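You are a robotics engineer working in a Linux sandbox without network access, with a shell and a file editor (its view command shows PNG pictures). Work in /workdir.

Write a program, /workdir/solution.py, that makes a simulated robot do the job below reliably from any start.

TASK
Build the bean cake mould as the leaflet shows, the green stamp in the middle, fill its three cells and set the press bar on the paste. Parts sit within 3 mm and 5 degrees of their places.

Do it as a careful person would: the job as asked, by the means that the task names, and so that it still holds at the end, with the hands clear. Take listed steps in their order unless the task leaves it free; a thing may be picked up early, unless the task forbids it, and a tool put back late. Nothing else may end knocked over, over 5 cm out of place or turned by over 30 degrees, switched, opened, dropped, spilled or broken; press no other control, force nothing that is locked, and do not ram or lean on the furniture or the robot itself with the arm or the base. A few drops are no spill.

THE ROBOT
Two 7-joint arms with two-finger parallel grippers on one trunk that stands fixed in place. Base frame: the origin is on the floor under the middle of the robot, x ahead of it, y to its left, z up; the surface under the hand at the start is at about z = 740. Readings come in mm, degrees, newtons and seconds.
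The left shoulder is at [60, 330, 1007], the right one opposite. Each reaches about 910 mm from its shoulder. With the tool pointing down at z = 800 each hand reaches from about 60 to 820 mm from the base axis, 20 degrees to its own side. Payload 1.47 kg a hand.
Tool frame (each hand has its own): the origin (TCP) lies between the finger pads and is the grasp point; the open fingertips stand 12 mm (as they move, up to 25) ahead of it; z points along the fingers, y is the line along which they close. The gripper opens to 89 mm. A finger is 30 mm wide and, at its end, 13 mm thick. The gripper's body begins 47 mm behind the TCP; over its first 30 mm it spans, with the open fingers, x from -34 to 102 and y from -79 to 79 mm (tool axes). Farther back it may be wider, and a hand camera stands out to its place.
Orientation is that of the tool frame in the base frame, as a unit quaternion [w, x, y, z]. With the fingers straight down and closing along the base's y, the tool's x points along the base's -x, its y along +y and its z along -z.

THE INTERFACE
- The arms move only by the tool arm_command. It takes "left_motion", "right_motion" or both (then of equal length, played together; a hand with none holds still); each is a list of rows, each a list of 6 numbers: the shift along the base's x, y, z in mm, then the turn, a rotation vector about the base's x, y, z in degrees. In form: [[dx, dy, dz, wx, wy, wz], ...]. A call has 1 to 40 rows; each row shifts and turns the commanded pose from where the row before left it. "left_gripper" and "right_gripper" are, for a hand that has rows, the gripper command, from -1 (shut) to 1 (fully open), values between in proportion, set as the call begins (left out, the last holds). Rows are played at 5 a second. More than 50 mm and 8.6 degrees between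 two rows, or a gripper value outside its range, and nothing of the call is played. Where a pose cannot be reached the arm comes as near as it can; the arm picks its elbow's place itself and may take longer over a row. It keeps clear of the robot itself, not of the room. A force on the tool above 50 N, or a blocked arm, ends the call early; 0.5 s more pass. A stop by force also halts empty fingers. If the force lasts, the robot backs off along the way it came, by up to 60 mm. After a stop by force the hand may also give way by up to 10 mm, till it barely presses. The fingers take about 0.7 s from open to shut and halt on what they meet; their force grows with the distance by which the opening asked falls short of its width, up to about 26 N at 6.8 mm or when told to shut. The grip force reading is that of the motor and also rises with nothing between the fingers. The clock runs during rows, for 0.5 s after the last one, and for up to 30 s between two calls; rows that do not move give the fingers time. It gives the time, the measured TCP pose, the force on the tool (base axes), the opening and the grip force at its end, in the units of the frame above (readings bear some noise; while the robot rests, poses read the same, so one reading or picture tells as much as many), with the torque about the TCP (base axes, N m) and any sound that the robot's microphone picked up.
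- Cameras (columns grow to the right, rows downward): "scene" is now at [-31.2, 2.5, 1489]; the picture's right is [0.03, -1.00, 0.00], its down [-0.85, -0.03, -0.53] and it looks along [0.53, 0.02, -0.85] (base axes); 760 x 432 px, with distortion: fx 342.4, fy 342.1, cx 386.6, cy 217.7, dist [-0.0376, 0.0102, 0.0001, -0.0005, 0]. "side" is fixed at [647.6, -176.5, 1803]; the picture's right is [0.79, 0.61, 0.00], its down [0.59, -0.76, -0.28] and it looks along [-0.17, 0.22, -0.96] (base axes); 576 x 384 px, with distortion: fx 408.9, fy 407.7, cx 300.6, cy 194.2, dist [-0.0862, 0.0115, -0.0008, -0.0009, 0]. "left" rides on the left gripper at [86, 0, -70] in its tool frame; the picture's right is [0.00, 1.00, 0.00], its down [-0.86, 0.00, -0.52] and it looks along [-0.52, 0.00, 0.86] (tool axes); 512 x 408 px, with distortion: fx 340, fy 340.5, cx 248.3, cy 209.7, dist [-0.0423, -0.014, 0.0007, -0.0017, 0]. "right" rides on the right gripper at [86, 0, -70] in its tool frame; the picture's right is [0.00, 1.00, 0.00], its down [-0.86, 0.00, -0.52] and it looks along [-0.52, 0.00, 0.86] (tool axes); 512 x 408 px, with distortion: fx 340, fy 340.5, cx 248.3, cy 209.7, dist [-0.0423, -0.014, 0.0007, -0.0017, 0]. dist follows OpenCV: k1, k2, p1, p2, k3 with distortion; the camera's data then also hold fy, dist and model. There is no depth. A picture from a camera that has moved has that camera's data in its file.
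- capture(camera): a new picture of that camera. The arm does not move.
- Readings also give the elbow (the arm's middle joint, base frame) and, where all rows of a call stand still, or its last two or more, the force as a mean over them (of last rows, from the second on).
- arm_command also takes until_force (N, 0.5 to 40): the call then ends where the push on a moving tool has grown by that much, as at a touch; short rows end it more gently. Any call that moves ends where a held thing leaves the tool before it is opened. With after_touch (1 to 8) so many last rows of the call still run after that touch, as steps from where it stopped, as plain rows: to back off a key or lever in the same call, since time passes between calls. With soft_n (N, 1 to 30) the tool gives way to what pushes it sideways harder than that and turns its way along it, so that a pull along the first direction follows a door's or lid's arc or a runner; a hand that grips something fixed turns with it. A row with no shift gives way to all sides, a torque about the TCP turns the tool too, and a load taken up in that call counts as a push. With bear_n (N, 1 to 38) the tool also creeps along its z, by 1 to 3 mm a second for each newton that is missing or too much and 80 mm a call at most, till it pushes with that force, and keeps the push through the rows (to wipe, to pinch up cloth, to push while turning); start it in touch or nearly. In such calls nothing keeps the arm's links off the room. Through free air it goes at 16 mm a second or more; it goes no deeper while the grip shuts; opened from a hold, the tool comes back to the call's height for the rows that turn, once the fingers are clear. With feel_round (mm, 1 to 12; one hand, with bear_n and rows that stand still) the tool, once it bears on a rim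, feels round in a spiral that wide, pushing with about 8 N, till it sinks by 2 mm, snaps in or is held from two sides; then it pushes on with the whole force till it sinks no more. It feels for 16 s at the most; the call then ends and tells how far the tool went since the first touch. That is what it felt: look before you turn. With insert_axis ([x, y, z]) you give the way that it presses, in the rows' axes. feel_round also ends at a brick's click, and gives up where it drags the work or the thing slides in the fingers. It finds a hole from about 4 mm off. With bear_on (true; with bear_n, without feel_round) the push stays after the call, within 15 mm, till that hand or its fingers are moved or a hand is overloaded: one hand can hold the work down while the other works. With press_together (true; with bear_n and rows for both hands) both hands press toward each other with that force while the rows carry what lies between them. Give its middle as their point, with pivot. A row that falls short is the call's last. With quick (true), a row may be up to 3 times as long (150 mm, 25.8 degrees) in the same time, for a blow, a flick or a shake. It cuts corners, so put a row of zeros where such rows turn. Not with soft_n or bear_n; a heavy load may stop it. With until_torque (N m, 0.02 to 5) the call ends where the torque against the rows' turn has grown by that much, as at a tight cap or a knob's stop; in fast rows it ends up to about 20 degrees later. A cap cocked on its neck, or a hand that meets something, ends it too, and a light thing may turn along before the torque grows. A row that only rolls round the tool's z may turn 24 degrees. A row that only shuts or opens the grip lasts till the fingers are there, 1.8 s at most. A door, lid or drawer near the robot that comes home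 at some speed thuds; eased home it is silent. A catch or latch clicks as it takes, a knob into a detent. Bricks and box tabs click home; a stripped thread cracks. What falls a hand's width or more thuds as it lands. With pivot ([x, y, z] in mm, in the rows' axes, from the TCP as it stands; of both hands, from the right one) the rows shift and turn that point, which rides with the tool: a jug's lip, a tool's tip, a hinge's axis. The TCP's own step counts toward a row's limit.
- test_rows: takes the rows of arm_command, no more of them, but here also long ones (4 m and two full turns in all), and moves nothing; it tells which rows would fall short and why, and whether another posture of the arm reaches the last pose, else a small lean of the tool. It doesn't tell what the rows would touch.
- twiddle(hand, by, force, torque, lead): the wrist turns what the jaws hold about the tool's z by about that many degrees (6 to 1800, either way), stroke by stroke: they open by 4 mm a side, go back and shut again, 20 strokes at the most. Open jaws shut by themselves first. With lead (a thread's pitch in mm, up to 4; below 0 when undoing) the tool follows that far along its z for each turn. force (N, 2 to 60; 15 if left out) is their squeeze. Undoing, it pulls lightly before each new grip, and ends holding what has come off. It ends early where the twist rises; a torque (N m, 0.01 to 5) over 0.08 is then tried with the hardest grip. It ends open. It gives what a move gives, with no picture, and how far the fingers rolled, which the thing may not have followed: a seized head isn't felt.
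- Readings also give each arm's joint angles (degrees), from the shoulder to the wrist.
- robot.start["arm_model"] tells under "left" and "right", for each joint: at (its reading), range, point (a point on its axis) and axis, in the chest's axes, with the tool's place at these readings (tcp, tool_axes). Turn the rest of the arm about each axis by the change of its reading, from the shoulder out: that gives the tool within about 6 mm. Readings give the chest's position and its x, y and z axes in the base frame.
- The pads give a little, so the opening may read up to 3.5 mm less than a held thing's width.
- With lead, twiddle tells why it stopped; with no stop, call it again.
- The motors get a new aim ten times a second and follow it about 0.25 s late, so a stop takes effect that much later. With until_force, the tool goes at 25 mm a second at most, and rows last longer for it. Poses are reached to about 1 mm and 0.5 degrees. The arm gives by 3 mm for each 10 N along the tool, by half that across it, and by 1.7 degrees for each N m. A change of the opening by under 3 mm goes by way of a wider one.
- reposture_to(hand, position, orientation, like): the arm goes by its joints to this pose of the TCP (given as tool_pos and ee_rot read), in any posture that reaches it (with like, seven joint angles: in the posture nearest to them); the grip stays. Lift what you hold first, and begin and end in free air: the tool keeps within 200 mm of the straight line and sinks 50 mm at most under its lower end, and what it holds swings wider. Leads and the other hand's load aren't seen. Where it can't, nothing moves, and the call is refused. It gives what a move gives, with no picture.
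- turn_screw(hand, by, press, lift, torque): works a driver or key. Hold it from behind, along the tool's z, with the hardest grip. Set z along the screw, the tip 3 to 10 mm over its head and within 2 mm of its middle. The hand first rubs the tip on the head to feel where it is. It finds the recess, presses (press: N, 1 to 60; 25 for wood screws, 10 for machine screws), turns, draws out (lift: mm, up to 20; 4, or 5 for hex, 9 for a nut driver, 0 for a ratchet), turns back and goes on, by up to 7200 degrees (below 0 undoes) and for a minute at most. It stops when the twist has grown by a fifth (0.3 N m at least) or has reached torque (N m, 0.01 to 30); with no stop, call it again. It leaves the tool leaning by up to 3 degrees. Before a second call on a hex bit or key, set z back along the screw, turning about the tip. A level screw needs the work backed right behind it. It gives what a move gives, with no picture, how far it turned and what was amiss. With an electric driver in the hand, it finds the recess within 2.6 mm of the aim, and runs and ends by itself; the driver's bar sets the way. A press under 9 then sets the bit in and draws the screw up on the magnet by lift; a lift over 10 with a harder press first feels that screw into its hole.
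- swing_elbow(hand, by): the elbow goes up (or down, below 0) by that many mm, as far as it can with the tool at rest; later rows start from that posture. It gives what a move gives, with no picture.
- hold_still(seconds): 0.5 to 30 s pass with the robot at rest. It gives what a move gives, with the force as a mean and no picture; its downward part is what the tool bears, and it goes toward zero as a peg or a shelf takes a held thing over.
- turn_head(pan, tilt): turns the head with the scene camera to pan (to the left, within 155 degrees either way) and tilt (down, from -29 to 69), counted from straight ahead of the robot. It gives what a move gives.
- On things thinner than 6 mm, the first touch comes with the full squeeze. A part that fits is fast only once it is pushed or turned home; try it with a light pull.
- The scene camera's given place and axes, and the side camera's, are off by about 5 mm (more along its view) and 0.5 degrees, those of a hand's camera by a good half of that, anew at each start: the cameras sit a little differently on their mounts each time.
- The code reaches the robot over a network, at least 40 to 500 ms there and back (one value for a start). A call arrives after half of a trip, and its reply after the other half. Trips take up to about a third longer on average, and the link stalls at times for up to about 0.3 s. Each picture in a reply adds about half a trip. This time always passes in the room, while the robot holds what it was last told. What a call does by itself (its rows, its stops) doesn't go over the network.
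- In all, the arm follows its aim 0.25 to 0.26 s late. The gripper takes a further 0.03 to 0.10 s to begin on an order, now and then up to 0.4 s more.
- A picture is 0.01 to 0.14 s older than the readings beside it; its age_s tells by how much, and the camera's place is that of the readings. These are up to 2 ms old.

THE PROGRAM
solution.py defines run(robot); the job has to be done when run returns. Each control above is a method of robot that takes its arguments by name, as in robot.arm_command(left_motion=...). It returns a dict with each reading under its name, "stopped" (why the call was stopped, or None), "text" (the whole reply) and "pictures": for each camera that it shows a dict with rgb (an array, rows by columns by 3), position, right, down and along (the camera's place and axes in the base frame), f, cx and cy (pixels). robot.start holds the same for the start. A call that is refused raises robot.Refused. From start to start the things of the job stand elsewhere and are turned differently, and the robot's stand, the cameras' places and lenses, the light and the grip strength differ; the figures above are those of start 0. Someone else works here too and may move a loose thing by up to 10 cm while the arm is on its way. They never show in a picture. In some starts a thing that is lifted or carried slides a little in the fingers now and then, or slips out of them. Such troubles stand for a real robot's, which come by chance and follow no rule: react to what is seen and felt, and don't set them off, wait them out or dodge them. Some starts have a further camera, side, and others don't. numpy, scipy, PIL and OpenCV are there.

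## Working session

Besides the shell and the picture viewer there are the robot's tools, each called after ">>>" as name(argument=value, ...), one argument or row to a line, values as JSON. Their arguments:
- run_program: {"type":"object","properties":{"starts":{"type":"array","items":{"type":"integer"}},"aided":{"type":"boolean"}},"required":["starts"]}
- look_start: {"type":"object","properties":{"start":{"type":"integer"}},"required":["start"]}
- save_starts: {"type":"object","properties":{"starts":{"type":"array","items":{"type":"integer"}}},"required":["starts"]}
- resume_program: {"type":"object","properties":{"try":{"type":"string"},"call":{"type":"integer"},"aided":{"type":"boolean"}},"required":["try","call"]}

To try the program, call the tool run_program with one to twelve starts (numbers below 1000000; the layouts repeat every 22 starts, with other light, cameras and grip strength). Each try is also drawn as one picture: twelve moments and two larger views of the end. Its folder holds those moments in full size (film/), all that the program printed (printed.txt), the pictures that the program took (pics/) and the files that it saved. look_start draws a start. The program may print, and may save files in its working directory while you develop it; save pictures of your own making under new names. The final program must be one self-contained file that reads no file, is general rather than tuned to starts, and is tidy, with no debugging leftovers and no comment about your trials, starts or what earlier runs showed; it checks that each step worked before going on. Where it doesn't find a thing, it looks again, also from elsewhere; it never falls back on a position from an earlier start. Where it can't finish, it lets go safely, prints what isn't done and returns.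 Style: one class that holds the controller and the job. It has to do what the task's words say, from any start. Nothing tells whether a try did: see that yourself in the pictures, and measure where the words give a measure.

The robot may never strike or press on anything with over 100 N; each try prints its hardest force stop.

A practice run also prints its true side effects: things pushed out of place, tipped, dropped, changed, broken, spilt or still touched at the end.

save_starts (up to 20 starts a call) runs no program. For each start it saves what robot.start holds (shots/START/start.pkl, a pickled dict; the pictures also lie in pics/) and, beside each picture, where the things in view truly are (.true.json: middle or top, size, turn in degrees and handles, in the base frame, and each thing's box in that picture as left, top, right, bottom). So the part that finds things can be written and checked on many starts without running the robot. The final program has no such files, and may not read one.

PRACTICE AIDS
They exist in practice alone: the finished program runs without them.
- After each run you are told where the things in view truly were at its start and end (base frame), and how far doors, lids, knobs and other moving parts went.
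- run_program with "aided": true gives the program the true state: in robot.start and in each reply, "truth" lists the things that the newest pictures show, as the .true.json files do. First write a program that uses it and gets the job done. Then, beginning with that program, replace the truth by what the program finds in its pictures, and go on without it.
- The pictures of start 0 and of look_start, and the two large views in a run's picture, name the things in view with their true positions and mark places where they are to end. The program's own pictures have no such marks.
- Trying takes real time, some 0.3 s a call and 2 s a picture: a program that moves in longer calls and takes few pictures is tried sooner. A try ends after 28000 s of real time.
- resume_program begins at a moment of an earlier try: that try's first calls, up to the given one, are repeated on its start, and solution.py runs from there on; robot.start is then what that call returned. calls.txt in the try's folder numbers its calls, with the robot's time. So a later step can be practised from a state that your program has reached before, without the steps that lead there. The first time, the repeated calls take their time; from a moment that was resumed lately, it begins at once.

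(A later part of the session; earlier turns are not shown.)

>>> run_program(
  starts=[1068,1069,1070,1071,1072,1073,1074,1075,1076,1077,1078,1079],
)

```text
start 1068: the program ran to its end; ended at 701 s after 422 calls; force stops 0; side effects: none; picture: runs/046_start1068/film.png
truly, at the start (base frame, mm): mould board middle [567.0, -65.0, 796.0], turned -90.0 degrees; mould rail middle [426.0, 241.0, 757.0], turned -91.0 degrees; mould rail middle [585.0, 212.0, 757.0], turned -91.0 degrees; cross slat middle [739.0, 132.0, 755.0], turned 178.0 degrees; cross slat middle [677.0, 209.0, 755.0], turned 162.0 degrees; cross slat middle [542.0, 391.0, 755.0], turned -48.0 degrees; cross slat middle [516.0, 169.0, 755.0], turned 107.0 degrees; flower stamp middle [441.0, -476.0, 748.0], turned -164.0 degrees; ring stamp middle [504.0, -269.0, 748.0], turned 23.0 degrees; lattice stamp middle [473.0, -406.0, 748.0], turned -91.0 degrees; bean paste block middle [616.0, -340.0, 761.0], turned -69.0 degrees; bean paste block middle [707.0, -262.0, 757.0], turned 97.0 degrees; bean paste block middle [814.0, -411.0, 757.0], turned -26.0 degrees; press bar middle [721.0, -31.0, 765.0], turned -87.0 degrees; paste tray middle [603.0, -395.0, 744.0], turned -93.0 degrees; leaflet middle [884.0, -149.0, 873.0], turned -89.0 degrees
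truly, at the end (base frame, mm): mould board middle [564.0, -64.0, 796.0], turned -89.0 degrees; mould rail middle [533.0, -65.0, 778.0], turned -89.0 degrees; mould rail middle [595.0, -65.0, 778.0], turned -89.0 degrees; cross slat middle [565.0, -95.0, 781.0], turned -180.0 degrees; cross slat middle [565.0, -154.0, 781.0], turned -179.0 degrees; cross slat middle [563.0, 26.0, 781.0], turned -179.0 degrees; cross slat middle [564.0, -34.0, 781.0], turned -180.0 degrees; flower stamp middle [564.0, -4.0, 769.0], turned -179.0 degrees; ring stamp middle [564.0, -64.0, 769.0], turned 1.0 degrees; lattice stamp middle [565.0, -124.0, 769.0], turned -89.0 degrees; bean paste block middle [563.0, -5.0, 793.0], turned 1.0 degrees; bean paste block middle [564.0, -65.0, 793.0], turned 91.0 degrees; bean paste block middle [565.0, -125.0, 793.0], turned 1.0 degrees; press bar middle [564.0, -64.0, 835.0], turned -90.0 degrees; bean dumpling pack middle [504.0, 705.0, 749.0], turned -86.0 degrees; ribbed tin middle [524.0, -730.0, 759.0], turned -90.0 degrees

start 1069: the program ran to its end; ended at 803 s after 425 calls; force stops 0; side effects: none; picture: runs/046_start1069/film.png
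truly, at the start (base frame, mm): mould board middle [621.0, 86.0, 796.0], turned -98.0 degrees; mould rail middle [528.0, 426.0, 757.0], turned -84.0 degrees; mould rail middle [580.0, 393.0, 757.0], turned -95.0 degrees; cross slat middle [814.0, 491.0, 755.0], turned 118.0 degrees; cross slat middle [654.0, 502.0, 755.0], turned -85.0 degrees; cross slat middle [714.0, 372.0, 755.0], turned 11.0 degrees; cross slat middle [736.0, 320.0, 755.0], turned 5.0 degrees; flower stamp middle [540.0, -307.0, 748.0], turned -123.0 degrees; ring stamp middle [507.0, -204.0, 748.0], turned -6.0 degrees; lattice stamp middle [561.0, -115.0, 748.0], turned -26.0 degrees; bean paste block middle [771.0, -269.0, 757.0], turned 152.0 degrees; bean paste block middle [650.0, -302.0, 761.0], turned 42.0 degrees; bean paste block middle [749.0, -121.0, 757.0], turned -80.0 degrees; press bar middle [772.0, 64.0, 765.0], turned -91.0 degrees; paste tray middle [659.0, -220.0, 744.0], turned -90.0 degrees
truly, at the end (base frame, mm): mould board middle [621.0, 86.0, 796.0], turned -98.0 degrees; mould rail middle [652.0, 82.0, 778.0], turned -98.0 degrees; mould rail middle [590.0, 91.0, 778.0], turned -98.0 degrees; cross slat middle [616.0, 57.0, 781.0], turned -8.0 degrees; cross slat middle [626.0, 116.0, 781.0], turned 172.0 degrees; cross slat middle [609.0, -3.0, 781.0], turned -8.0 degrees; cross slat middle [634.0, 176.0, 781.0], turned -8.0 degrees; flower stamp middle [629.0, 146.0, 769.0], turned -98.0 degrees; ring stamp middle [621.0, 87.0, 769.0], turned -8.0 degrees; lattice stamp middle [613.0, 26.0, 769.0], turned -8.0 degrees; bean paste block middle [629.0, 145.0, 793.0], turned 172.0 degrees; bean paste block middle [621.0, 87.0, 793.0], turned 82.0 degrees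; bean paste block middle [613.0, 26.0, 793.0], turned -8.0 degrees; press bar middle [621.0, 86.0, 835.0], turned -98.0 degrees; ribbed tin middle [574.0, -580.0, 759.0], turned -90.0 degrees

start 1070: the program ran to its end; ended at 790 s after 455 calls; force stops 0; side effects: none; picture: runs/046_start1070/film.png
truly, at the start (base frame, mm): mould board middle [489.0, -70.0, 796.0], turned -90.0 degrees; mould rail middle [456.0, 319.0, 757.0], turned 64.0 degrees; mould rail middle [542.0, 376.0, 757.0], turned -88.0 degrees; cross slat middle [643.0, 255.0, 755.0], turned -26.0 degrees; cross slat middle [601.0, 140.0, 755.0], turned -42.0 degrees; cross slat middle [435.0, 124.0, 755.0], turned -155.0 degrees; cross slat middle [674.0, 344.0, 755.0], turned 169.0 degrees; flower stamp middle [433.0, -437.0, 748.0], turned 142.0 degrees; ring stamp middle [646.0, -261.0, 748.0], turned -11.0 degrees; lattice stamp middle [768.0, -369.0, 748.0], turned 175.0 degrees; bean paste block middle [625.0, -327.0, 757.0], turned 174.0 degrees; bean paste block middle [432.0, -276.0, 757.0], turned 13.0 degrees; bean paste block middle [526.0, -419.0, 761.0], turned 140.0 degrees; press bar middle [647.0, -72.0, 765.0], turned 104.0 degrees; paste tray middle [534.0, -360.0, 744.0], turned -89.0 degrees
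truly, at the end (base frame, mm): mould board middle [489.0, -70.0, 796.0], turned -90.0 degrees; mould rail middle [458.0, -70.0, 778.0], turned 90.0 degrees; mould rail middle [520.0, -70.0, 778.0], turned -90.0 degrees; cross slat middle [490.0, -101.0, 781.0], turned 0.0 degrees; cross slat middle [490.0, 20.0, 781.0], turned 180.0 degrees; cross slat middle [490.0, -40.0, 781.0], turned 180.0 degrees; cross slat middle [489.0, -160.0, 781.0], turned 180.0 degrees; flower stamp middle [489.0, -10.0, 769.0], turned -180.0 degrees; ring stamp middle [489.0, -70.0, 769.0], turned 0.0 degrees; lattice stamp middle [489.0, -130.0, 769.0], turned 180.0 degrees; bean paste block middle [489.0, -10.0, 793.0], turned 180.0 degrees; bean paste block middle [489.0, -131.0, 793.0], turned 0.0 degrees; bean paste block middle [489.0, -70.0, 793.0], turned 180.0 degrees; press bar middle [490.0, -71.0, 835.0], turned 90.0 degrees; bean dumpling pack middle [454.0, 705.0, 749.0], turned -86.0 degrees; ribbed tin middle [474.0, -730.0, 759.0], turned -90.0 degrees
The slat is tried again: the hand did not get there.

start 1071: the program ran to its end; ended at 1074 s after 507 calls; force stops 0; side effects: none; picture: runs/046_start1071/film.png
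truly, at the start (base frame, mm): mould board middle [546.0, 98.0, 796.0], turned -97.0 degrees; mould rail middle [492.0, 389.0, 757.0], turned -94.0 degrees; mould rail middle [641.0, 536.0, 757.0], turned 102.0 degrees; cross slat middle [809.0, 500.0, 755.0], turned 70.0 degrees; cross slat middle [546.0, 373.0, 755.0], turned -103.0 degrees; cross slat middle [591.0, 325.0, 755.0], turned 91.0 degrees; cross slat middle [674.0, 280.0, 755.0], turned -3.0 degrees; flower stamp middle [491.0, -325.0, 748.0], turned 124.0 degrees; ring stamp middle [494.0, -141.0, 748.0], turned 58.0 degrees; lattice stamp middle [439.0, -235.0, 748.0], turned -86.0 degrees; bean paste block middle [818.0, -105.0, 757.0], turned 10.0 degrees; bean paste block middle [741.0, -275.0, 757.0], turned -122.0 degrees; bean paste block middle [741.0, -154.0, 757.0], turned 175.0 degrees; press bar middle [707.0, 62.0, 765.0], turned -85.0 degrees; paste tray middle [609.0, -220.0, 744.0], turned -90.0 degrees
truly, at the end (base frame, mm): mould board middle [542.0, 97.0, 796.0], turned -98.0 degrees; mould rail middle [511.0, 101.0, 778.0], turned -98.0 degrees; mould rail middle [573.0, 92.0, 778.0], turned 82.0 degrees; cross slat middle [537.0, 67.0, 781.0], turned -8.0 degrees; cross slat middle [530.0, 8.0, 781.0], turned 172.0 degrees; cross slat middle [546.0, 127.0, 781.0], turned -8.0 degrees; cross slat middle [554.0, 186.0, 781.0], turned -8.0 degrees; flower stamp middle [551.0, 157.0, 769.0], turned 172.0 degrees; ring stamp middle [543.0, 97.0, 769.0], turned 82.0 degrees; lattice stamp middle [535.0, 38.0, 769.0], turned -98.0 degrees; bean paste block middle [534.0, 36.0, 793.0], turned 82.0 degrees; bean paste block middle [543.0, 96.0, 793.0], turned -98.0 degrees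; bean paste block middle [550.0, 156.0, 793.0], turned 172.0 degrees; press bar middle [542.0, 97.0, 835.0], turned -98.0 degrees; ribbed tin middle [524.0, -580.0, 759.0], turned -90.0 degrees
The press bar is tried again: it does not go in.

start 1072: the program ran to its end; ended at 694 s after 426 calls; force stops 0; side effects: none; picture: runs/046_start1072/film.png
truly, at the start (base frame, mm): mould board middle [484.0, -99.0, 796.0], turned -86.0 degrees; mould rail middle [441.0, 278.0, 757.0], turned -92.0 degrees; mould rail middle [504.0, 328.0, 757.0], turned -98.0 degrees; cross slat middle [788.0, 199.0, 755.0], turned -144.0 degrees; cross slat middle [709.0, 71.0, 755.0], turned 77.0 degrees; cross slat middle [487.0, 146.0, 755.0], turned 3.0 degrees; cross slat middle [641.0, 198.0, 755.0], turned 9.0 degrees; flower stamp middle [649.0, -440.0, 748.0], turned -5.0 degrees; ring stamp middle [442.0, -406.0, 748.0], turned 110.0 degrees; lattice stamp middle [445.0, -298.0, 748.0], turned -48.0 degrees; bean paste block middle [631.0, -584.0, 757.0], turned -43.0 degrees; bean paste block middle [723.0, -427.0, 757.0], turned 25.0 degrees; bean paste block middle [616.0, -240.0, 757.0], turned 170.0 degrees; press bar middle [640.0, -15.0, 765.0], turned -88.0 degrees; paste tray middle [559.0, -420.0, 744.0], turned -90.0 degrees; leaflet middle [845.0, -119.0, 873.0], turned -89.0 degrees
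truly, at the end (base frame, mm): mould board middle [484.0, -99.0, 796.0], turned -86.0 degrees; mould rail middle [514.0, -98.0, 778.0], turned -86.0 degrees; mould rail middle [452.0, -102.0, 778.0], turned -86.0 degrees; cross slat middle [490.0, -190.0, 781.0], turned -176.0 degrees; cross slat middle [485.0, -130.0, 781.0], turned 4.0 degrees; cross slat middle [477.0, -10.0, 781.0], turned 4.0 degrees; cross slat middle [481.0, -70.0, 781.0], turned 4.0 degrees; flower stamp middle [479.0, -39.0, 769.0], turned 4.0 degrees; ring stamp middle [484.0, -99.0, 769.0], turned -176.0 degrees; lattice stamp middle [488.0, -159.0, 769.0], turned 4.0 degrees; bean paste block middle [479.0, -40.0, 793.0], turned 5.0 degrees; bean paste block middle [489.0, -159.0, 793.0], turned 94.0 degrees; bean paste block middle [483.0, -99.0, 793.0], turned -176.0 degrees; press bar middle [483.0, -99.0, 835.0], turned -86.0 degrees; bean dumpling pack middle [454.0, 655.0, 749.0], turned -86.0 degrees; paste tray middle [559.0, -420.0, 744.0], turned -90.0 degrees

start 1073: the program ran to its end; ended at 941 s after 440 calls; force stops 0; side effects: none; picture: runs/046_start1073/film.png
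truly, at the start (base frame, mm): mould board middle [575.0, -71.0, 796.0], turned -90.0 degrees; mould rail middle [520.0, 217.0, 757.0], turned -81.0 degrees; mould rail middle [731.0, 296.0, 757.0], turned 157.0 degrees; cross slat middle [782.0, 201.0, 755.0], turned -13.0 degrees; cross slat middle [702.0, 404.0, 755.0], turned -46.0 degrees; cross slat middle [681.0, 140.0, 755.0], turned -171.0 degrees; cross slat middle [567.0, 181.0, 755.0], turned 91.0 degrees; flower stamp middle [559.0, -445.0, 748.0], turned 175.0 degrees; ring stamp middle [576.0, -366.0, 748.0], turned 97.0 degrees; lattice stamp middle [505.0, -312.0, 748.0], turned 174.0 degrees; bean paste block middle [583.0, -270.0, 757.0], turned -63.0 degrees; bean paste block middle [669.0, -302.0, 761.0], turned -48.0 degrees; bean paste block middle [782.0, -321.0, 757.0], turned 7.0 degrees; press bar middle [738.0, -63.0, 765.0], turned -68.0 degrees; paste tray middle [666.0, -371.0, 744.0], turned -89.0 degrees
truly, at the end (base frame, mm): mould board middle [572.0, -71.0, 796.0], turned -91.0 degrees; mould rail middle [541.0, -70.0, 778.0], turned -91.0 degrees; mould rail middle [603.0, -71.0, 778.0], turned 89.0 degrees; cross slat middle [572.0, -100.0, 781.0], turned -1.0 degrees; cross slat middle [573.0, -41.0, 781.0], turned -1.0 degrees; cross slat middle [571.0, -160.0, 781.0], turned 180.0 degrees; cross slat middle [573.0, 19.0, 781.0], turned -1.0 degrees; flower stamp middle [573.0, -11.0, 769.0], turned 179.0 degrees; ring stamp middle [572.0, -71.0, 769.0], turned 89.0 degrees; lattice stamp middle [572.0, -131.0, 769.0], turned 180.0 degrees; bean paste block middle [573.0, -11.0, 793.0], turned -1.0 degrees; bean paste block middle [571.0, -70.0, 793.0], turned -1.0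 degrees; bean paste block middle [571.0, -131.0, 793.0], turned 89.0 degrees; press bar middle [572.0, -71.0, 835.0], turned -91.0 degrees; bean dumpling pack middle [554.0, 705.0, 749.0], turned -86.0 degrees

start 1074: the program ran to its end; ended at 828 s after 489 calls; force stops 0; side effects: none; picture: runs/046_start1074/film.png
truly, at the start (base frame, mm): mould board middle [508.0, 32.0, 796.0], turned -90.0 degrees; mould rail middle [483.0, 312.0, 757.0], turned 102.0 degrees; mould rail middle [551.0, 334.0, 757.0], turned -90.0 degrees; cross slat middle [764.0, 311.0, 755.0], turned 99.0 degrees; cross slat middle [526.0, 541.0, 755.0], turned 115.0 degrees; cross slat middle [677.0, 197.0, 755.0], turned 16.0 degrees; cross slat middle [623.0, 288.0, 755.0], turned 137.0 degrees; flower stamp middle [722.0, -157.0, 748.0], turned -96.0 degrees; ring stamp middle [516.0, -175.0, 748.0], turned 155.0 degrees; lattice stamp middle [506.0, -302.0, 748.0], turned 46.0 degrees; bean paste block middle [563.0, -413.0, 757.0], turned -89.0 degrees; bean paste block middle [722.0, -27.0, 757.0], turned 125.0 degrees; bean paste block middle [485.0, -383.0, 757.0], turned 158.0 degrees; press bar middle [633.0, 20.0, 765.0], turned 92.0 degrees; paste tray middle [609.0, -270.0, 744.0], turned -90.0 degrees
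truly, at the end (base frame, mm): mould board middle [506.0, 27.0, 796.0], turned -90.0 degrees; mould rail middle [537.0, 27.0, 778.0], turned 90.0 degrees; mould rail middle [475.0, 28.0, 778.0], turned -90.0 degrees; cross slat middle [506.0, 57.0, 781.0], turned 0.0 degrees; cross slat middle [506.0, 117.0, 781.0], turned 0.0 degrees; cross slat middle [505.0, -63.0, 781.0], turned 0.0 degrees; cross slat middle [506.0, -2.0, 781.0], turned 180.0 degrees; flower stamp middle [506.0, 86.0, 769.0], turned -90.0 degrees; ring stamp middle [506.0, 27.0, 769.0], turned 180.0 degrees; lattice stamp middle [506.0, -33.0, 769.0], turned 90.0 degrees; bean paste block middle [506.0, 87.0, 793.0], turned 0.0 degrees; bean paste block middle [507.0, -32.0, 793.0], turned 180.0 degrees; bean paste block middle [507.0, 27.0, 793.0], turned 180.0 degrees; press bar middle [506.0, 27.0, 835.0], turned 90.0 degrees; ribbed tin middle [524.0, -630.0, 759.0], turned -90.0 degrees
The slat is tried again: it was not lifted.

start 1075: the program ran to its end; ended at 780 s after 467 calls; force stops 0; side effects: none; picture: runs/046_start1075/film.png
truly, at the start (base frame, mm): mould board middle [526.0, -63.0, 796.0], turned -88.0 degrees; mould rail middle [443.0, 227.0, 757.0], turned -93.0 degrees; mould rail middle [521.0, 251.0, 757.0], turned -86.0 degrees; cross slat middle [822.0, 274.0, 755.0], turned 1.0 degrees; cross slat middle [637.0, 65.0, 755.0], turned 83.0 degrees; cross slat middle [662.0, 250.0, 755.0], turned -6.0 degrees; cross slat middle [747.0, 364.0, 755.0], turned 72.0 degrees; flower stamp middle [740.0, -328.0, 748.0], turned -72.0 degrees; ring stamp middle [506.0, -257.0, 748.0], turned 112.0 degrees; lattice stamp middle [505.0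, -381.0, 748.0], turned -63.0 degrees; bean paste block middle [708.0, -215.0, 757.0], turned 92.0 degrees; bean paste block middle [720.0, -438.0, 757.0], turned -76.0 degrees; bean paste block middle [509.0, -475.0, 757.0], turned 95.0 degrees; press bar middle [743.0, -20.0, 765.0], turned -90.0 degrees; paste tray middle [609.0, -370.0, 744.0], turned -90.0 degrees
truly, at the end (base frame, mm): mould board middle [524.0, -63.0, 796.0], turned -88.0 degrees; mould rail middle [493.0, -64.0, 778.0], turned -88.0 degrees; mould rail middle [555.0, -62.0, 778.0], turned -88.0 degrees; cross slat middle [524.0, -93.0, 781.0], turned 2.0 degrees; cross slat middle [521.0, 27.0, 781.0], turned 2.0 degrees; cross slat middle [522.0, -33.0, 781.0], turned 2.0 degrees; cross slat middle [526.0, -153.0, 781.0], turned 2.0 degrees; flower stamp middle [523.0, -4.0, 769.0], turned 2.0 degrees; ring stamp middle [524.0, -63.0, 769.0], turned 92.0 degrees; lattice stamp middle [526.0, -123.0, 769.0], turned 2.0 degrees; bean paste block middle [524.0, -62.0, 793.0], turned 91.0 degrees; bean paste block middle [525.0, -123.0, 793.0], turned 2.0 degrees; bean paste block middle [522.0, -4.0, 793.0], turned -178.0 degrees; press bar middle [524.0, -63.0, 835.0], turned -88.0 degrees; bean dumpling pack middle [504.0, 705.0, 749.0], turned -86.0 degrees; ribbed tin middle [524.0, -730.0, 759.0], turned -90.0 degrees
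The paste is tried again: it is no longer there.

start 1076: the program ran to its end; ended at 781 s after 442 calls; force stops 0; side effects: none; picture: runs/046_start1076/film.png
truly, at the start (base frame, mm): mould board middle [568.0, -6.0, 796.0], turned -99.0 degrees; mould rail middle [438.0, 389.0, 757.0], turned 92.0 degrees; mould rail middle [524.0, 318.0, 757.0], turned 73.0 degrees; cross slat middle [812.0, 399.0, 755.0], turned -62.0 degrees; cross slat middle [609.0, 397.0, 755.0], turned -64.0 degrees; cross slat middle [607.0, 242.0, 755.0], turned -90.0 degrees; cross slat middle [675.0, 313.0, 755.0], turned 81.0 degrees; flower stamp middle [482.0, -428.0, 748.0], turned 126.0 degrees; ring stamp middle [511.0, -224.0, 748.0], turned 105.0 degrees; lattice stamp middle [704.0, -289.0, 748.0], turned 51.0 degrees; bean paste block middle [513.0, -351.0, 757.0], turned 100.0 degrees; bean paste block middle [600.0, -359.0, 761.0], turned -14.0 degrees; bean paste block middle [777.0, -321.0, 757.0], turned -78.0 degrees; press bar middle [717.0, -39.0, 765.0], turned -91.0 degrees; paste tray middle [609.0, -320.0, 744.0], turned -90.0 degrees
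truly, at the end (base frame, mm): mould board middle [565.0, -9.0, 796.0], turned -100.0 degrees; mould rail middle [596.0, -15.0, 778.0], turned 80.0 degrees; mould rail middle [535.0, -4.0, 778.0], turned 80.0 degrees; cross slat middle [560.0, -40.0, 781.0], turned -10.0 degrees; cross slat middle [571.0, 19.0, 781.0], turned 170.0 degrees; cross slat middle [550.0, -98.0, 781.0], turned 170.0 degrees; cross slat middle [581.0, 79.0, 781.0], turned -10.0 degrees; flower stamp middle [575.0, 50.0, 769.0], turned 170.0 degrees; ring stamp middle [566.0, -9.0, 769.0], turned 80.0 degrees; lattice stamp middle [555.0, -68.0, 769.0], turned 80.0 degrees; bean paste block middle [575.0, 51.0, 793.0], turned 80.0 degrees; bean paste block middle [566.0, -9.0, 793.0], turned -10.0 degrees; bean paste block middle [556.0, -68.0, 793.0], turned -10.0 degrees; press bar middle [566.0, -9.0, 835.0], turned -100.0 degrees; ribbed tin middle [524.0, -680.0, 759.0], turned -90.0 degrees; bean dumpling pack middle [504.0, 755.0, 749.0], turned -86.0 degrees

start 1077: the program ran to its end; ended at 942 s after 480 calls; force stops 0; side effects: none; picture: runs/046_start1077/film.png
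truly, at the start (base frame, mm): mould board middle [480.0, -98.0, 796.0], turned -98.0 degrees; mould rail middle [442.0, 179.0, 757.0], turned -93.0 degrees; mould rail middle [477.0, 193.0, 757.0], turned -90.0 degrees; cross slat middle [531.0, 222.0, 755.0], turned -120.0 degrees; cross slat middle [703.0, 328.0, 755.0], turned 177.0 degrees; cross slat middle [619.0, 202.0, 755.0], turned 85.0 degrees; cross slat middle [587.0, 109.0, 755.0], turned -19.0 degrees; flower stamp middle [417.0, -512.0, 748.0], turned -99.0 degrees; ring stamp middle [433.0, -327.0, 748.0], turned -119.0 degrees; lattice stamp middle [439.0, -440.0, 748.0], turned -80.0 degrees; bean paste block middle [548.0, -419.0, 761.0], turned 73.0 degrees; bean paste block middle [610.0, -564.0, 757.0], turned -159.0 degrees; bean paste block middle [646.0, -381.0, 757.0], turned -147.0 degrees; press bar middle [657.0, -190.0, 765.0], turned -98.0 degrees; paste tray middle [547.0, -426.0, 744.0], turned -87.0 degrees
truly, at the end (base frame, mm): mould board middle [480.0, -98.0, 796.0], turned -98.0 degrees; mould rail middle [510.0, -102.0, 778.0], turned -98.0 degrees; mould rail middle [449.0, -94.0, 778.0], turned -98.0 degrees; cross slat middle [492.0, -9.0, 781.0], turned 172.0 degrees; cross slat middle [475.0, -128.0, 781.0], turned 172.0 degrees; cross slat middle [466.0, -187.0, 781.0], turned -8.0 degrees; cross slat middle [484.0, -68.0, 781.0], turned -8.0 degrees; flower stamp middle [489.0, -39.0, 769.0], turned -98.0 degrees; ring stamp middle [480.0, -98.0, 769.0], turned -98.0 degrees; lattice stamp middle [472.0, -158.0, 769.0], turned -98.0 degrees; bean paste block middle [472.0, -158.0, 793.0], turned 82.0 degrees; bean paste block middle [480.0, -98.0, 793.0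], turned -98.0 degrees; bean paste block middle [487.0, -39.0, 793.0], turned -98.0 degrees; press bar middle [480.0, -98.0, 835.0], turned -98.0 degrees; bean dumpling pack middle [454.0, 655.0, 749.0], turned -86.0 degrees; paste tray middle [548.0, -426.0, 744.0], turned -87.0 degrees
The rail is tried again: it was not lifted.
The press bar is tried again: it is no longer there.

start 1078: the program ran to its end; ended at 828 s after 460 calls; force stops 0; side effects: none; picture: runs/046_start1078/film.png
truly, at the start (base frame, mm): mould board middle [366.0, 19.0, 796.0], turned -94.0 degrees; mould rail middle [420.0, 412.0, 757.0], turned 88.0 degrees; mould rail middle [355.0, 322.0, 757.0], turned 81.0 degrees; cross slat middle [667.0, 394.0, 755.0], turned -174.0 degrees; cross slat middle [546.0, 333.0, 755.0], turned -146.0 degrees; cross slat middle [273.0, 323.0, 755.0], turned 64.0 degrees; cross slat middle [451.0, 219.0, 755.0], turned -7.0 degrees; flower stamp middle [278.0, -374.0, 748.0], turned -33.0 degrees; ring stamp middle [260.0, -180.0, 748.0], turned -78.0 degrees; lattice stamp middle [293.0, -279.0, 748.0], turned 19.0 degrees; bean paste block middle [418.0, -348.0, 761.0], turned -11.0 degrees; bean paste block middle [422.0, -202.0, 761.0], turned 142.0 degrees; bean paste block middle [515.0, -306.0, 757.0], turned -54.0 degrees; press bar middle [513.0, -102.0, 765.0], turned 95.0 degrees; paste tray middle [411.0, -282.0, 744.0], turned -94.0 degrees; leaflet middle [667.0, -66.0, 873.0], turned -88.0 degrees
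truly, at the end (base frame, mm): mould board middle [358.0, 23.0, 796.0], turned -95.0 degrees; mould rail middle [327.0, 26.0, 778.0], turned 86.0 degrees; mould rail middle [389.0, 21.0, 778.0], turned 85.0 degrees; cross slat middle [356.0, -6.0, 781.0], turned 175.0 degrees; cross slat middle [365.0, 112.0, 781.0], turned 176.0 degrees; cross slat middle [351.0, -67.0, 781.0], turned -4.0 degrees; cross slat middle [360.0, 53.0, 781.0], turned -4.0 degrees; ring stamp middle [358.0, 23.0, 769.0], turned -95.0 degrees; lattice stamp middle [354.0, -37.0, 769.0], turned -5.0 degrees; bean paste block middle [353.0, -37.0, 793.0], turned -4.0 degrees; bean paste block middle [362.0, 82.0, 793.0], turned 175.0 degrees; bean paste block middle [358.0, 24.0, 793.0], turned -5.0 degrees; press bar middle [359.0, 22.0, 835.0], turned 85.0 degrees; ribbed tin middle [324.0, -630.0, 759.0], turned -90.0 degrees; ribbed tin middle [494.0, -630.0, 759.0], turned -90.0 degrees; paste tray middle [411.0, -282.0, 744.0], turned -94.0 degrees

start 1079: the program ran to its end; ended at 832 s after 429 calls; force stops 0; side effects: none; picture: runs/046_start1079/film.png
truly, at the start (base frame, mm): mould board middle [529.0, 28.0, 796.0], turned -88.0 degrees; mould rail middle [476.0, 354.0, 757.0], turned 75.0 degrees; mould rail middle [609.0, 376.0, 757.0], turned 133.0 degrees; cross slat middle [831.0, 317.0, 755.0], turned -118.0 degrees; cross slat middle [679.0, 160.0, 755.0], turned 20.0 degrees; cross slat middle [745.0, 305.0, 755.0], turned -82.0 degrees; cross slat middle [582.0, 241.0, 755.0], turned -160.0 degrees; flower stamp middle [486.0, -422.0, 748.0], turned -98.0 degrees; ring stamp middle [706.0, -230.0, 748.0], turned -6.0 degrees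; lattice stamp middle [503.0, -317.0, 748.0], turned -155.0 degrees; bean paste block middle [774.0, -380.0, 757.0], turned -7.0 degrees; bean paste block middle [471.0, -218.0, 757.0], turned -47.0 degrees; bean paste block middle [718.0, -305.0, 757.0], turned -43.0 degrees; press bar middle [704.0, -50.0, 765.0], turned -90.0 degrees; paste tray middle [609.0, -320.0, 744.0], turned -90.0 degrees
truly, at the end (base frame, mm): mould board middle [529.0, 28.0, 796.0], turned -88.0 degrees; mould rail middle [497.0, 27.0, 778.0], turned 92.0 degrees; mould rail middle [559.0, 29.0, 778.0], turned 92.0 degrees; cross slat middle [529.0, -1.0, 781.0], turned -178.0 degrees; cross slat middle [531.0, -61.0, 781.0], turned 2.0 degrees; cross slat middle [527.0, 59.0, 781.0], turned -178.0 degrees; cross slat middle [526.0, 118.0, 781.0], turned -178.0 degrees; flower stamp middle [527.0, 87.0, 769.0], turned -88.0 degrees; ring stamp middle [529.0, 28.0, 769.0], turned 2.0 degrees; lattice stamp middle [531.0, -32.0, 769.0], turned -88.0 degrees; bean paste block middle [526.0, 88.0, 793.0], turned 92.0 degrees; bean paste block middle [530.0, -32.0, 793.0], turned 2.0 degrees; bean paste block middle [528.0, 28.0, 793.0], turned 2.0 degrees; press bar middle [529.0, 28.0, 835.0], turned -89.0 degrees; ribbed tin middle [524.0, -680.0, 759.0], turned -90.0 degrees; bean dumpling pack middle [504.0, 755.0, 749.0], turned -86.0 degrees
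```

```bash
cd /workdir; ls runs/046_start1078 runs/046_start1078/film; ls runs/046_start1078/pics | tail -5; cat err.py
cat > endchk.py <<'E'
# endchk.py FILE : lines "start: name x y z yaw; ..." copied from the replies' end lists
import sys,re,numpy as np
SE={'flower':[(-60,0,769)],'ring':[(0,0,769)],'lattice':[(60,0,769)],'rail':[(0,31,778),(0,-31,778)],'slat':[(x,0,781) for x in (-90,-30,30,90)],'paste':[(x,0,793) for x in (-60,0,60)],'bar':[(0,0,835)]}
for l in open(sys.argv[1]):
    s,rest=l.split(':'); items=[i.split() for i in rest.split(';')]
    b=np.array(items[0][1:],float); a=np.radians(b[3]); R=np.array([[np.cos(a),np.sin(a)],[-np.sin(a),np.cos(a)]])
    used=set(); worst=(0,''); turn=0
    for n,*v in items[1:]:
        v=np.array(v,float); p=np.r_[R@(v[:2]-b[:2]),v[2]]
        d=[np.linalg.norm(p-q) for q in SE[n]]; k=int(np.argmin(d)); used.add((n,k)); worst=max(worst,(d[k],n))
        turn=max(turn,abs((v[3]-b[3]+45)%90-45))
    print(s,len(used),'seats; worst %.1f mm (%s), %.0f deg'%(*worst,turn))
E
cat > end046.txt <<'E'
1068: board 564 -64 796 -89; rail 533 -65 778 -89; rail 595 -65 778 -89; slat 565 -95 781 -180; slat 565 -154 781 -179; slat 563 26 781 -179; slat 564 -34 781 -180; flower 564 -4 769 -179; ring 564 -64 769 1; lattice 565 -124 769 -89; paste 563 -5 793 1; paste 564 -65 793 91; paste 565 -125 793 1; bar 564 -64 835 -90
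1069: board 621 86 796 -98; rail 652 82 778 -98; rail 590 91 778 -98; slat 616 57 781 -8; slat 626 116 781 172; slat 609 -3 781 -8; slat 634 176 781 -8; flower 629 146 769 -98; ring 621 87 769 -8; lattice 613 26 769 -8; paste 629 145 793 172; paste 621 87 793 82; paste 613 26 793 -8; bar 621 86 835 -98
1070: board 489 -70 796 -90; rail 458 -70 778 90; rail 520 -70 778 -90; slat 490 -101 781 0; slat 490 20 781 180; slat 490 -40 781 180; slat 489 -160 781 180; flower 489 -10 769 -180; ring 489 -70 769 0; lattice 489 -130 769 180; paste 489 -10 793 180; paste 489 -131 793 0; paste 489 -70 793 180; bar 490 -71 835 90
1071: board 542 97 796 -98; rail 511 101 778 -98; rail 573 92 778 82; slat 537 67 781 -8; slat 530 8 781 172; slat 546 127 781 -8; slat 554 186 781 -8; flower 551 157 769 172; ring 543 97 769 82; lattice 535 38 769 -98; paste 534 36 793 82; paste 543 96 793 -98; paste 550 156 793 172; bar 542 97 835 -98
1072: board 484 -99 796 -86; rail 514 -98 778 -86; rail 452 -102 778 -86; slat 490 -190 781 -176; slat 485 -130 781 4; slat 477 -10 781 4; slat 481 -70 781 4; flower 479 -39 769 4; ring 484 -99 769 -176; lattice 488 -159 769 4; paste 479 -40 793 5; paste 489 -159 793 94; paste 483 -99 793 -176; bar 483 -99 835 -86
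1073: board 572 -71 796 -91; rail 541 -70 778 -91; rail 603 -71 778 89; slat 572 -100 781 -1; slat 573 -41 781 -1; slat 571 -160 781 180; slat 573 19 781 -1; flower 573 -11 769 179; ring 572 -71 769 89; lattice 572 -131 769 180; paste 573 -11 793 -1; paste 571 -70 793 -1; paste 571 -131 793 89; bar 572 -71 835 -91
1074: board 506 27 796 -90; rail 537 27 778 90; rail 475 28 778 -90; slat 506 57 781 0; slat 506 117 781 0; slat 505 -63 781 0; slat 506 -2 781 180; flower 506 86 769 -90; ring 506 27 769 180; lattice 506 -33 769 90; paste 506 87 793 0; paste 507 -32 793 180; paste 507 27 793 180; bar 506 27 835 90
1075: board 524 -63 796 -88; rail 493 -64 778 -88; rail 555 -62 778 -88; slat 524 -93 781 2; slat 521 27 781 2; slat 522 -33 781 2; slat 526 -153 781 2; flower 523 -4 769 2; ring 524 -63 769 92; lattice 526 -123 769 2; paste 524 -62 793 91; paste 525 -123 793 2; paste 522 -4 793 -178; bar 524 -63 835 -88
1076: board 565 -9 796 -100; rail 596 -15 778 80; rail 535 -4 778 80; slat 560 -40 781 -10; slat 571 19 781 170; slat 550 -98 781 170; slat 581 79 781 -10; flower 575 50 769 170; ring 566 -9 769 80; lattice 555 -68 769 80; paste 575 51 793 80; paste 566 -9 793 -10; paste 556 -68 793 -10; bar 566 -9 835 -100
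1077: board 480 -98 796 -98; rail 510 -102 778 -98; rail 449 -94 778 -98; slat 492 -9 781 172; slat 475 -128 781 172; slat 466 -187 781 -8; slat 484 -68 781 -8; flower 489 -39 769 -98; ring 480 -98 769 -98; lattice 472 -158 769 -98; paste 472 -158 793 82; paste 480 -98 793 -98; paste 487 -39 793 -98; bar 480 -98 835 -98
1078: board 358 23 796 -95; rail 327 26 778 86; rail 389 21 778 85; slat 356 -6 781 175; slat 365 112 781 176; slat 351 -67 781 -4; slat 360 53 781 -4; ring 358 23 769 -95; lattice 354 -37 769 -5; paste 353 -37 793 -4; paste 362 82 793 175; paste 358 24 793 -5; bar 359 22 835 85
1079: board 529 28 796 -88; rail 497 27 778 92; rail 559 29 778 92; slat 529 -1 781 -178; slat 531 -61 781 2; slat 527 59 781 -178; slat 526 118 781 -178; flower 527 87 769 -88; ring 529 28 769 2; lattice 531 -32 769 -88; paste 526 88 793 92; paste 530 -32 793 2; paste 528 28 793 2; bar 529 28 835 -89
E
python3 endchk.py end046.txt
```

```text
runs/046_start1078:
calls.txt
film
film.png
pics
printed.txt
solution.py

runs/046_start1078/film:
00_0s.png
01_19s.png
02_52s.png
03_76s.png
04_136s.png
05_174s.png
06_243s.png
07_323s.png
08_467s.png
09_601s.png
10_783s.png
11_828s.png
500_left.png
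503_left.json
503_left.png
506_left.json
506_left.png
# err.py RUNGLOB : seat errors at the end, from the truth of the last picture
from dev import *
import os
def errors(T):
    b=[t for t in T if 'board' in t['name']][0]; B=pose((*b['centre'][:2],740),(0,0,b['yaw']+180)); out=[]
    for s in SEATS:
        c=[t for t in T if NAMES.get(t['name'])==s.kind]; at=(B@s.places[0])
        if not c: out.append((s.kind,np.nan,np.nan,np.nan)); continue
        t=min(c,key=lambda t:norm(np.array(t['centre'][:2])-at[:2,3])); per=360/len(s.places)
        z={'stamp':769,'rail':778,'slat':781,'paste':793,'bar':835}[s.kind.split()[-1]]
        out.append((s.kind,norm(np.array(t['centre'][:2])-at[:2,3]),t['centre'][2]-z,(t['yaw']-yaw_of(at)+per/2)%per-per/2))
    return out
if __name__=='__main__':
  for d in sorted(glob.glob('runs/'+sys.argv[1])):
    E=errors(views_of(os.path.basename(d))[-1].truth); w=max(E,key=lambda e:np.nan_to_num(e[1]))
    print(d[5:],w[0],round(w[1],1),'z',np.nanmax([abs(e[2]) for e in E]),'yaw',np.nanmax([abs(e[3]) for e in E]).round(1),'unseen',[e[0] for e in E if np.isnan(e[1])])
1068 13 seats; worst 1.5 mm (rail), 1 deg
1069 13 seats; worst 1.1 mm (slat), 0 deg
1070 13 seats; worst 1.4 mm (bar), 0 deg
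1071 13 seats; worst 1.6 mm (paste), 0 deg
1072 13 seats; worst 1.5 mm (slat), 1 deg
1073 13 seats; worst 1.4 mm (paste), 1 deg
1074 13 seats; worst 1.4 mm (paste), 0 deg
1075 13 seats; worst 1.5 mm (flower), 1 deg
1076 13 seats; worst 1.7 mm (slat), 0 deg
1077 13 seats; worst 1.5 mm (slat), 0 deg
1078 12 seats; worst 1.5 mm (paste), 1 deg
1079 13 seats; worst 1.5 mm (slat), 1 deg
```

View /workdir/runs/046_start1078/film.png

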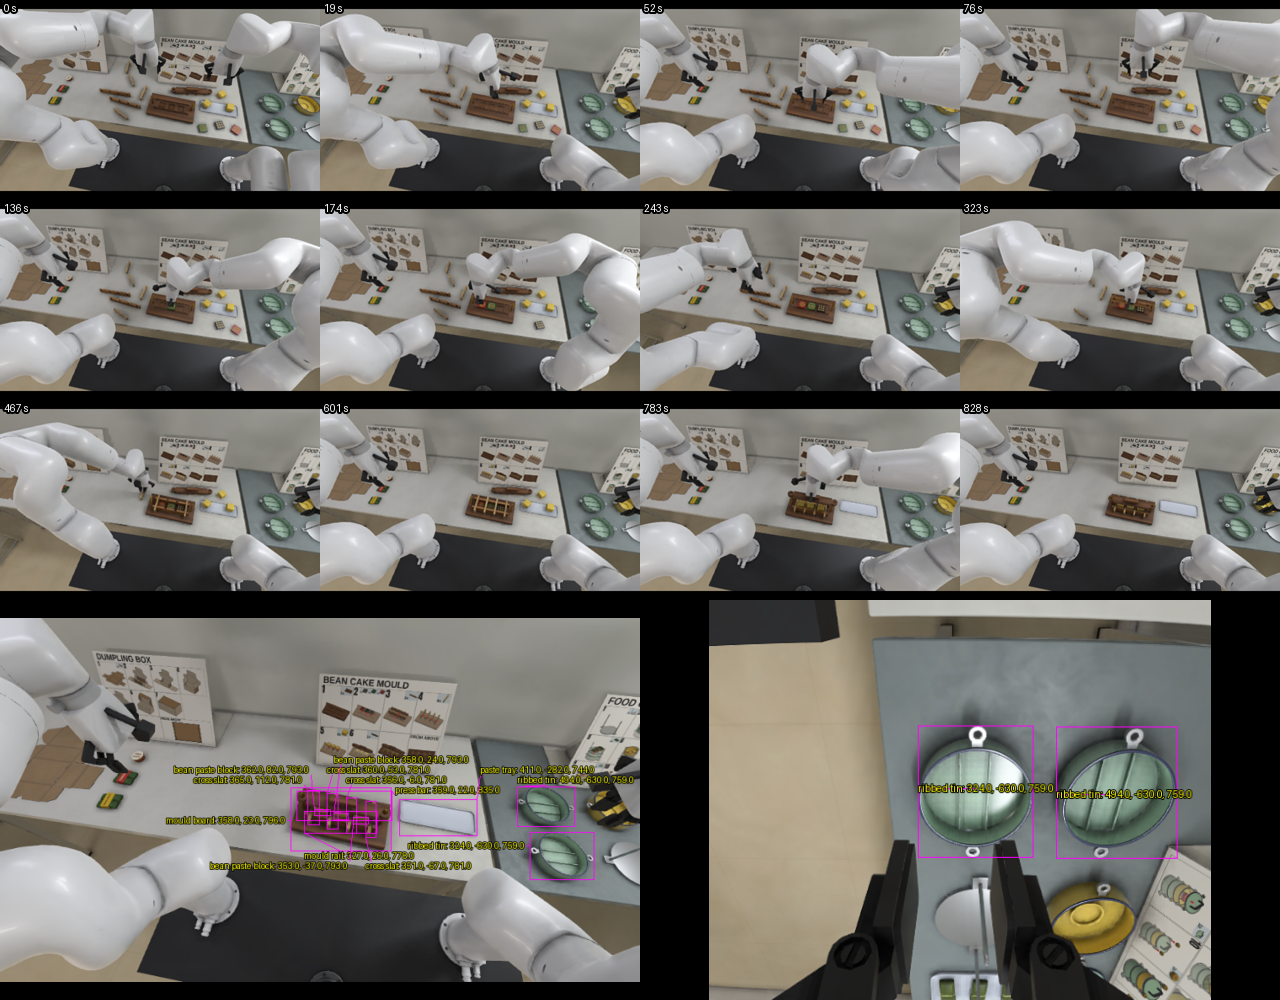

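```bash
cd /workdir; python3 - <<'E'
import glob,cv2,numpy as np,json
def sheet(run,lo,hi,out,cols=6,sc=0.6,every=1):
    fs=[f for f in sorted(glob.glob(f'runs/{run}/pics/*.png')) if lo<=int(f.split('/')[-1][:3])<=hi][::every]
    ims=[]
    for f in fs:
        im=cv2.resize(cv2.imread(f),(int(512*sc),int(408*sc))); cv2.putText(im,f.split('/')[-1][:-4],(4,16),0,0.5,(0,0,255),2); ims.append(im)
    while len(ims)%cols: ims.append(0*ims[0])
    cv2.imwrite(out,np.vstack([np.hstack(ims[i:i+cols]) for i in range(0,len(ims),cols)])); print(len(fs))
import inspect
open('sheet.py','w').write('''import glob,cv2,numpy as np,sys
run,lo,hi,cols,sc=sys.argv[1],int(sys.argv[2]),int(sys.argv[3]),int(sys.argv[4]),float(sys.argv[5])
fs=[f for f in sorted(glob.glob(f'runs/{run}/pics/*.png')) if lo<=int(f.split('/')[-1].split('_')[0])<=hi]
ims=[]
for f in fs:
    im=cv2.resize(cv2.imread(f),(int(512*sc),int(408*sc)),interpolation=cv2.INTER_AREA); cv2.putText(im,f.split('/')[-1][:-4],(4,16),0,0.5,(0,0,255),2); ims.append(im)
while len(ims)%cols: ims.append(0*ims[0])
cv2.imwrite(sys.argv[6] if len(sys.argv)>6 else 'pics/m.png',np.vstack([np.hstack(ims[i:i+cols]) for i in range(0,len(ims),cols)])); print(len(fs))
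''')
E
ls runs/046_start1078/pics/*.png | wc -l; ls runs/046_start1078/pics/*.png | xargs -n1 basename | tr '\n' ' '; echo; ls runs/046_start1071/pics/*.png | xargs -n1 basename | tail -45 | tr '\n' ' '; tail -90 runs/046_start1071/calls.txt | tr '\n' ';'
```

```text
153
000_left.png 000_right.png 000_scene.png 000_side.png 006_scene.png 010_left.png 014_left.png 019_left.png 024_left.png 029_left.png 033_left.png 036_left.png 044_right.png 049_right.png 053_right.png 058_right.png 063_right.png 067_right.png 070_right.png 075_right.png 078_right.png 080_right.png 086_right.png 088_right.png 091_right.png 094_right.png 097_right.png 103_right.png 105_right.png 107_right.png 109_right.png 116_right.png 118_right.png 120_right.png 123_right.png 127_right.png 132_right.png 134_right.png 136_right.png 142_right.png 144_right.png 147_right.png 150_right.png 153_right.png 157_right.png 164_left.png 167_left.png 170_left.png 174_left.png 176_left.png 178_left.png 180_left.png 186_left.png 188_left.png 190_left.png 193_left.png 197_left.png 200_left.png 204_left.png 207_left.png 209_left.png 211_left.png 217_left.png 219_left.png 221_left.png 224_left.png 227_left.png 232_left.png 235_left.png 238_left.png 242_left.png 244_left.png 246_left.png 248_left.png 253_left.png 256_left.png 258_left.png 261_left.png 264_left.png 269_left.png 271_left.png 273_left.png 275_left.png 281_left.png 283_left.png 285_left.png 288_left.png 291_left.png 295_left.png 297_left.png 300_left.png 302_left.png 307_left.png 309_left.png 311_left.png 314_left.png 318_left.png 321_left.png 325_left.png 327_left.png 329_left.png 331_left.png 337_left.png 339_left.png 341_left.png 344_left.png 347_left.png 351_left.png 355_left.png 358_left.png 361_left.png 367_right.png 369_right.png 371_right.png 373_right.png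 379_right.png 381_right.png 383_right.png 387_right.png 390_right.png 394_right.png 396_right.png 398_right.png 400_right.png 406_right.png 408_right.png 411_right.png 414_right.png 423_right.png 427_right.png 429_right.png 431_right.png 433_right.png 440_right.png 442_right.png 444_right.png 447_right.png 453_right.png 459_left.png 462_left.png 466_left.png 471_right.png 473_right.png 475_right.png 477_right.png 483_right.png 485_right.png 488_right.png 491_right.png 494_right.png 500_left.png 503_left.png 506_left.png 
411_right.png 413_right.png 418_right.png 421_right.png 423_right.png 426_right.png 429_right.png 435_left.png 438_left.png 441_left.png 445_left.png 447_left.png 449_left.png 454_left.png 456_left.png 458_left.png 461_left.png 465_left.png 467_left.png 470_left.png 473_left.png 475_left.png 478_left.png 482_left.png 484_left.png 487_left.png 490_left.png 494_left.png 503_left.png 507_left.png 511_left.png 515_left.png 518_left.png 521_left.png 525_left.png 527_left.png 529_left.png 534_left.png 536_left.png 538_left.png 541_left.png 544_left.png 548_left.png 551_left.png 554_left.png 418 845.5 s arm_command;419 845.9 s capture;420 849.3 s arm_command;421 849.6 s capture;422 852.8 s arm_command;423 854.4 s arm_command;424 854.7 s capture;425 872.6 s arm_command;426 873.6 s arm_command;427 874.0 s capture;428 875.8 s arm_command;429 876.1 s capture;430 877.6 s arm_command;431 879.2 s arm_command;432 879.5 s capture;433 897.6 s arm_command;434 898.6 s arm_command;435 899.0 s capture;436 900.6 s arm_command;437 900.9 s capture;438 902.5 s arm_command;439 904.0 s arm_command;440 904.3 s capture;441 922.2 s arm_command;442 923.3 s arm_command;443 923.7 s capture;444 925.8 s arm_command;445 926.1 s test_rows;446 930.2 s arm_command;447 930.6 s capture;448 933.8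 s arm_command;449 935.9 s arm_command;450 937.6 s arm_command;451 940.2 s arm_command;452 942.6 s arm_command;453 949.2 s reposture_to;454 950.4 s arm_command;455 950.7 s capture;456 952.1 s arm_command;457 958.4 s reposture_to;458 959.8 s arm_command;459 960.1 s capture;460 961.8 s arm_command;461 966.9 s reposture_to;462 968.3 s arm_command;463 968.6 s capture;464 981.3 s arm_command;465 983.5 s reposture_to;466 984.5 s arm_command;467 984.9 s capture;468 987.7 s reposture_to;469 988.8 s arm_command;470 989.1 s capture;471 993.8 s reposture_to;472 994.9 s arm_command;473 995.2 s capture;474 1006.6 s reposture_to;475 1008.9 s arm_command;476 1009.2 s capture;477 1012.2 s arm_command;478 1012.5 s capture;479 1015.0 s arm_command;480 1015.3 s capture;481 1017.7 s arm_command;482 1020.1 s arm_command;483 1020.5 s test_rows;484 1023.7 s arm_command;485 1024.1 s capture;486 1027.0 s arm_command;487 1027.4 s capture;488 1029.1 s arm_command;489 1029.4 s capture;490 1031.1 s arm_command;491 1035.3 s arm_command;492 1035.7 s capture;493 1037.8 s arm_command;494 1039.5 s arm_command;495 1039.9 s capture;496 1041.4 s arm_command;497 1044.0 s reposture_to;498 1045.6 s arm_command;499 1046.0 s capture;500 1048.8 s reposture_to;501 1049.8 s arm_command;502 1050.2 s capture;503 1054.9 s reposture_to;504 1056.0 s arm_command;505 1056.3 s capture;506 1072.3 s reposture_to;507 1073.3 s arm_command;
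```

```bash
cd /workdir; python3 sheet.py 046_start1078 355 361 3 1.0 pics/m2.png; python3 sheet.py 046_start1071 454 494 5 0.75
```

```text
3
15
```

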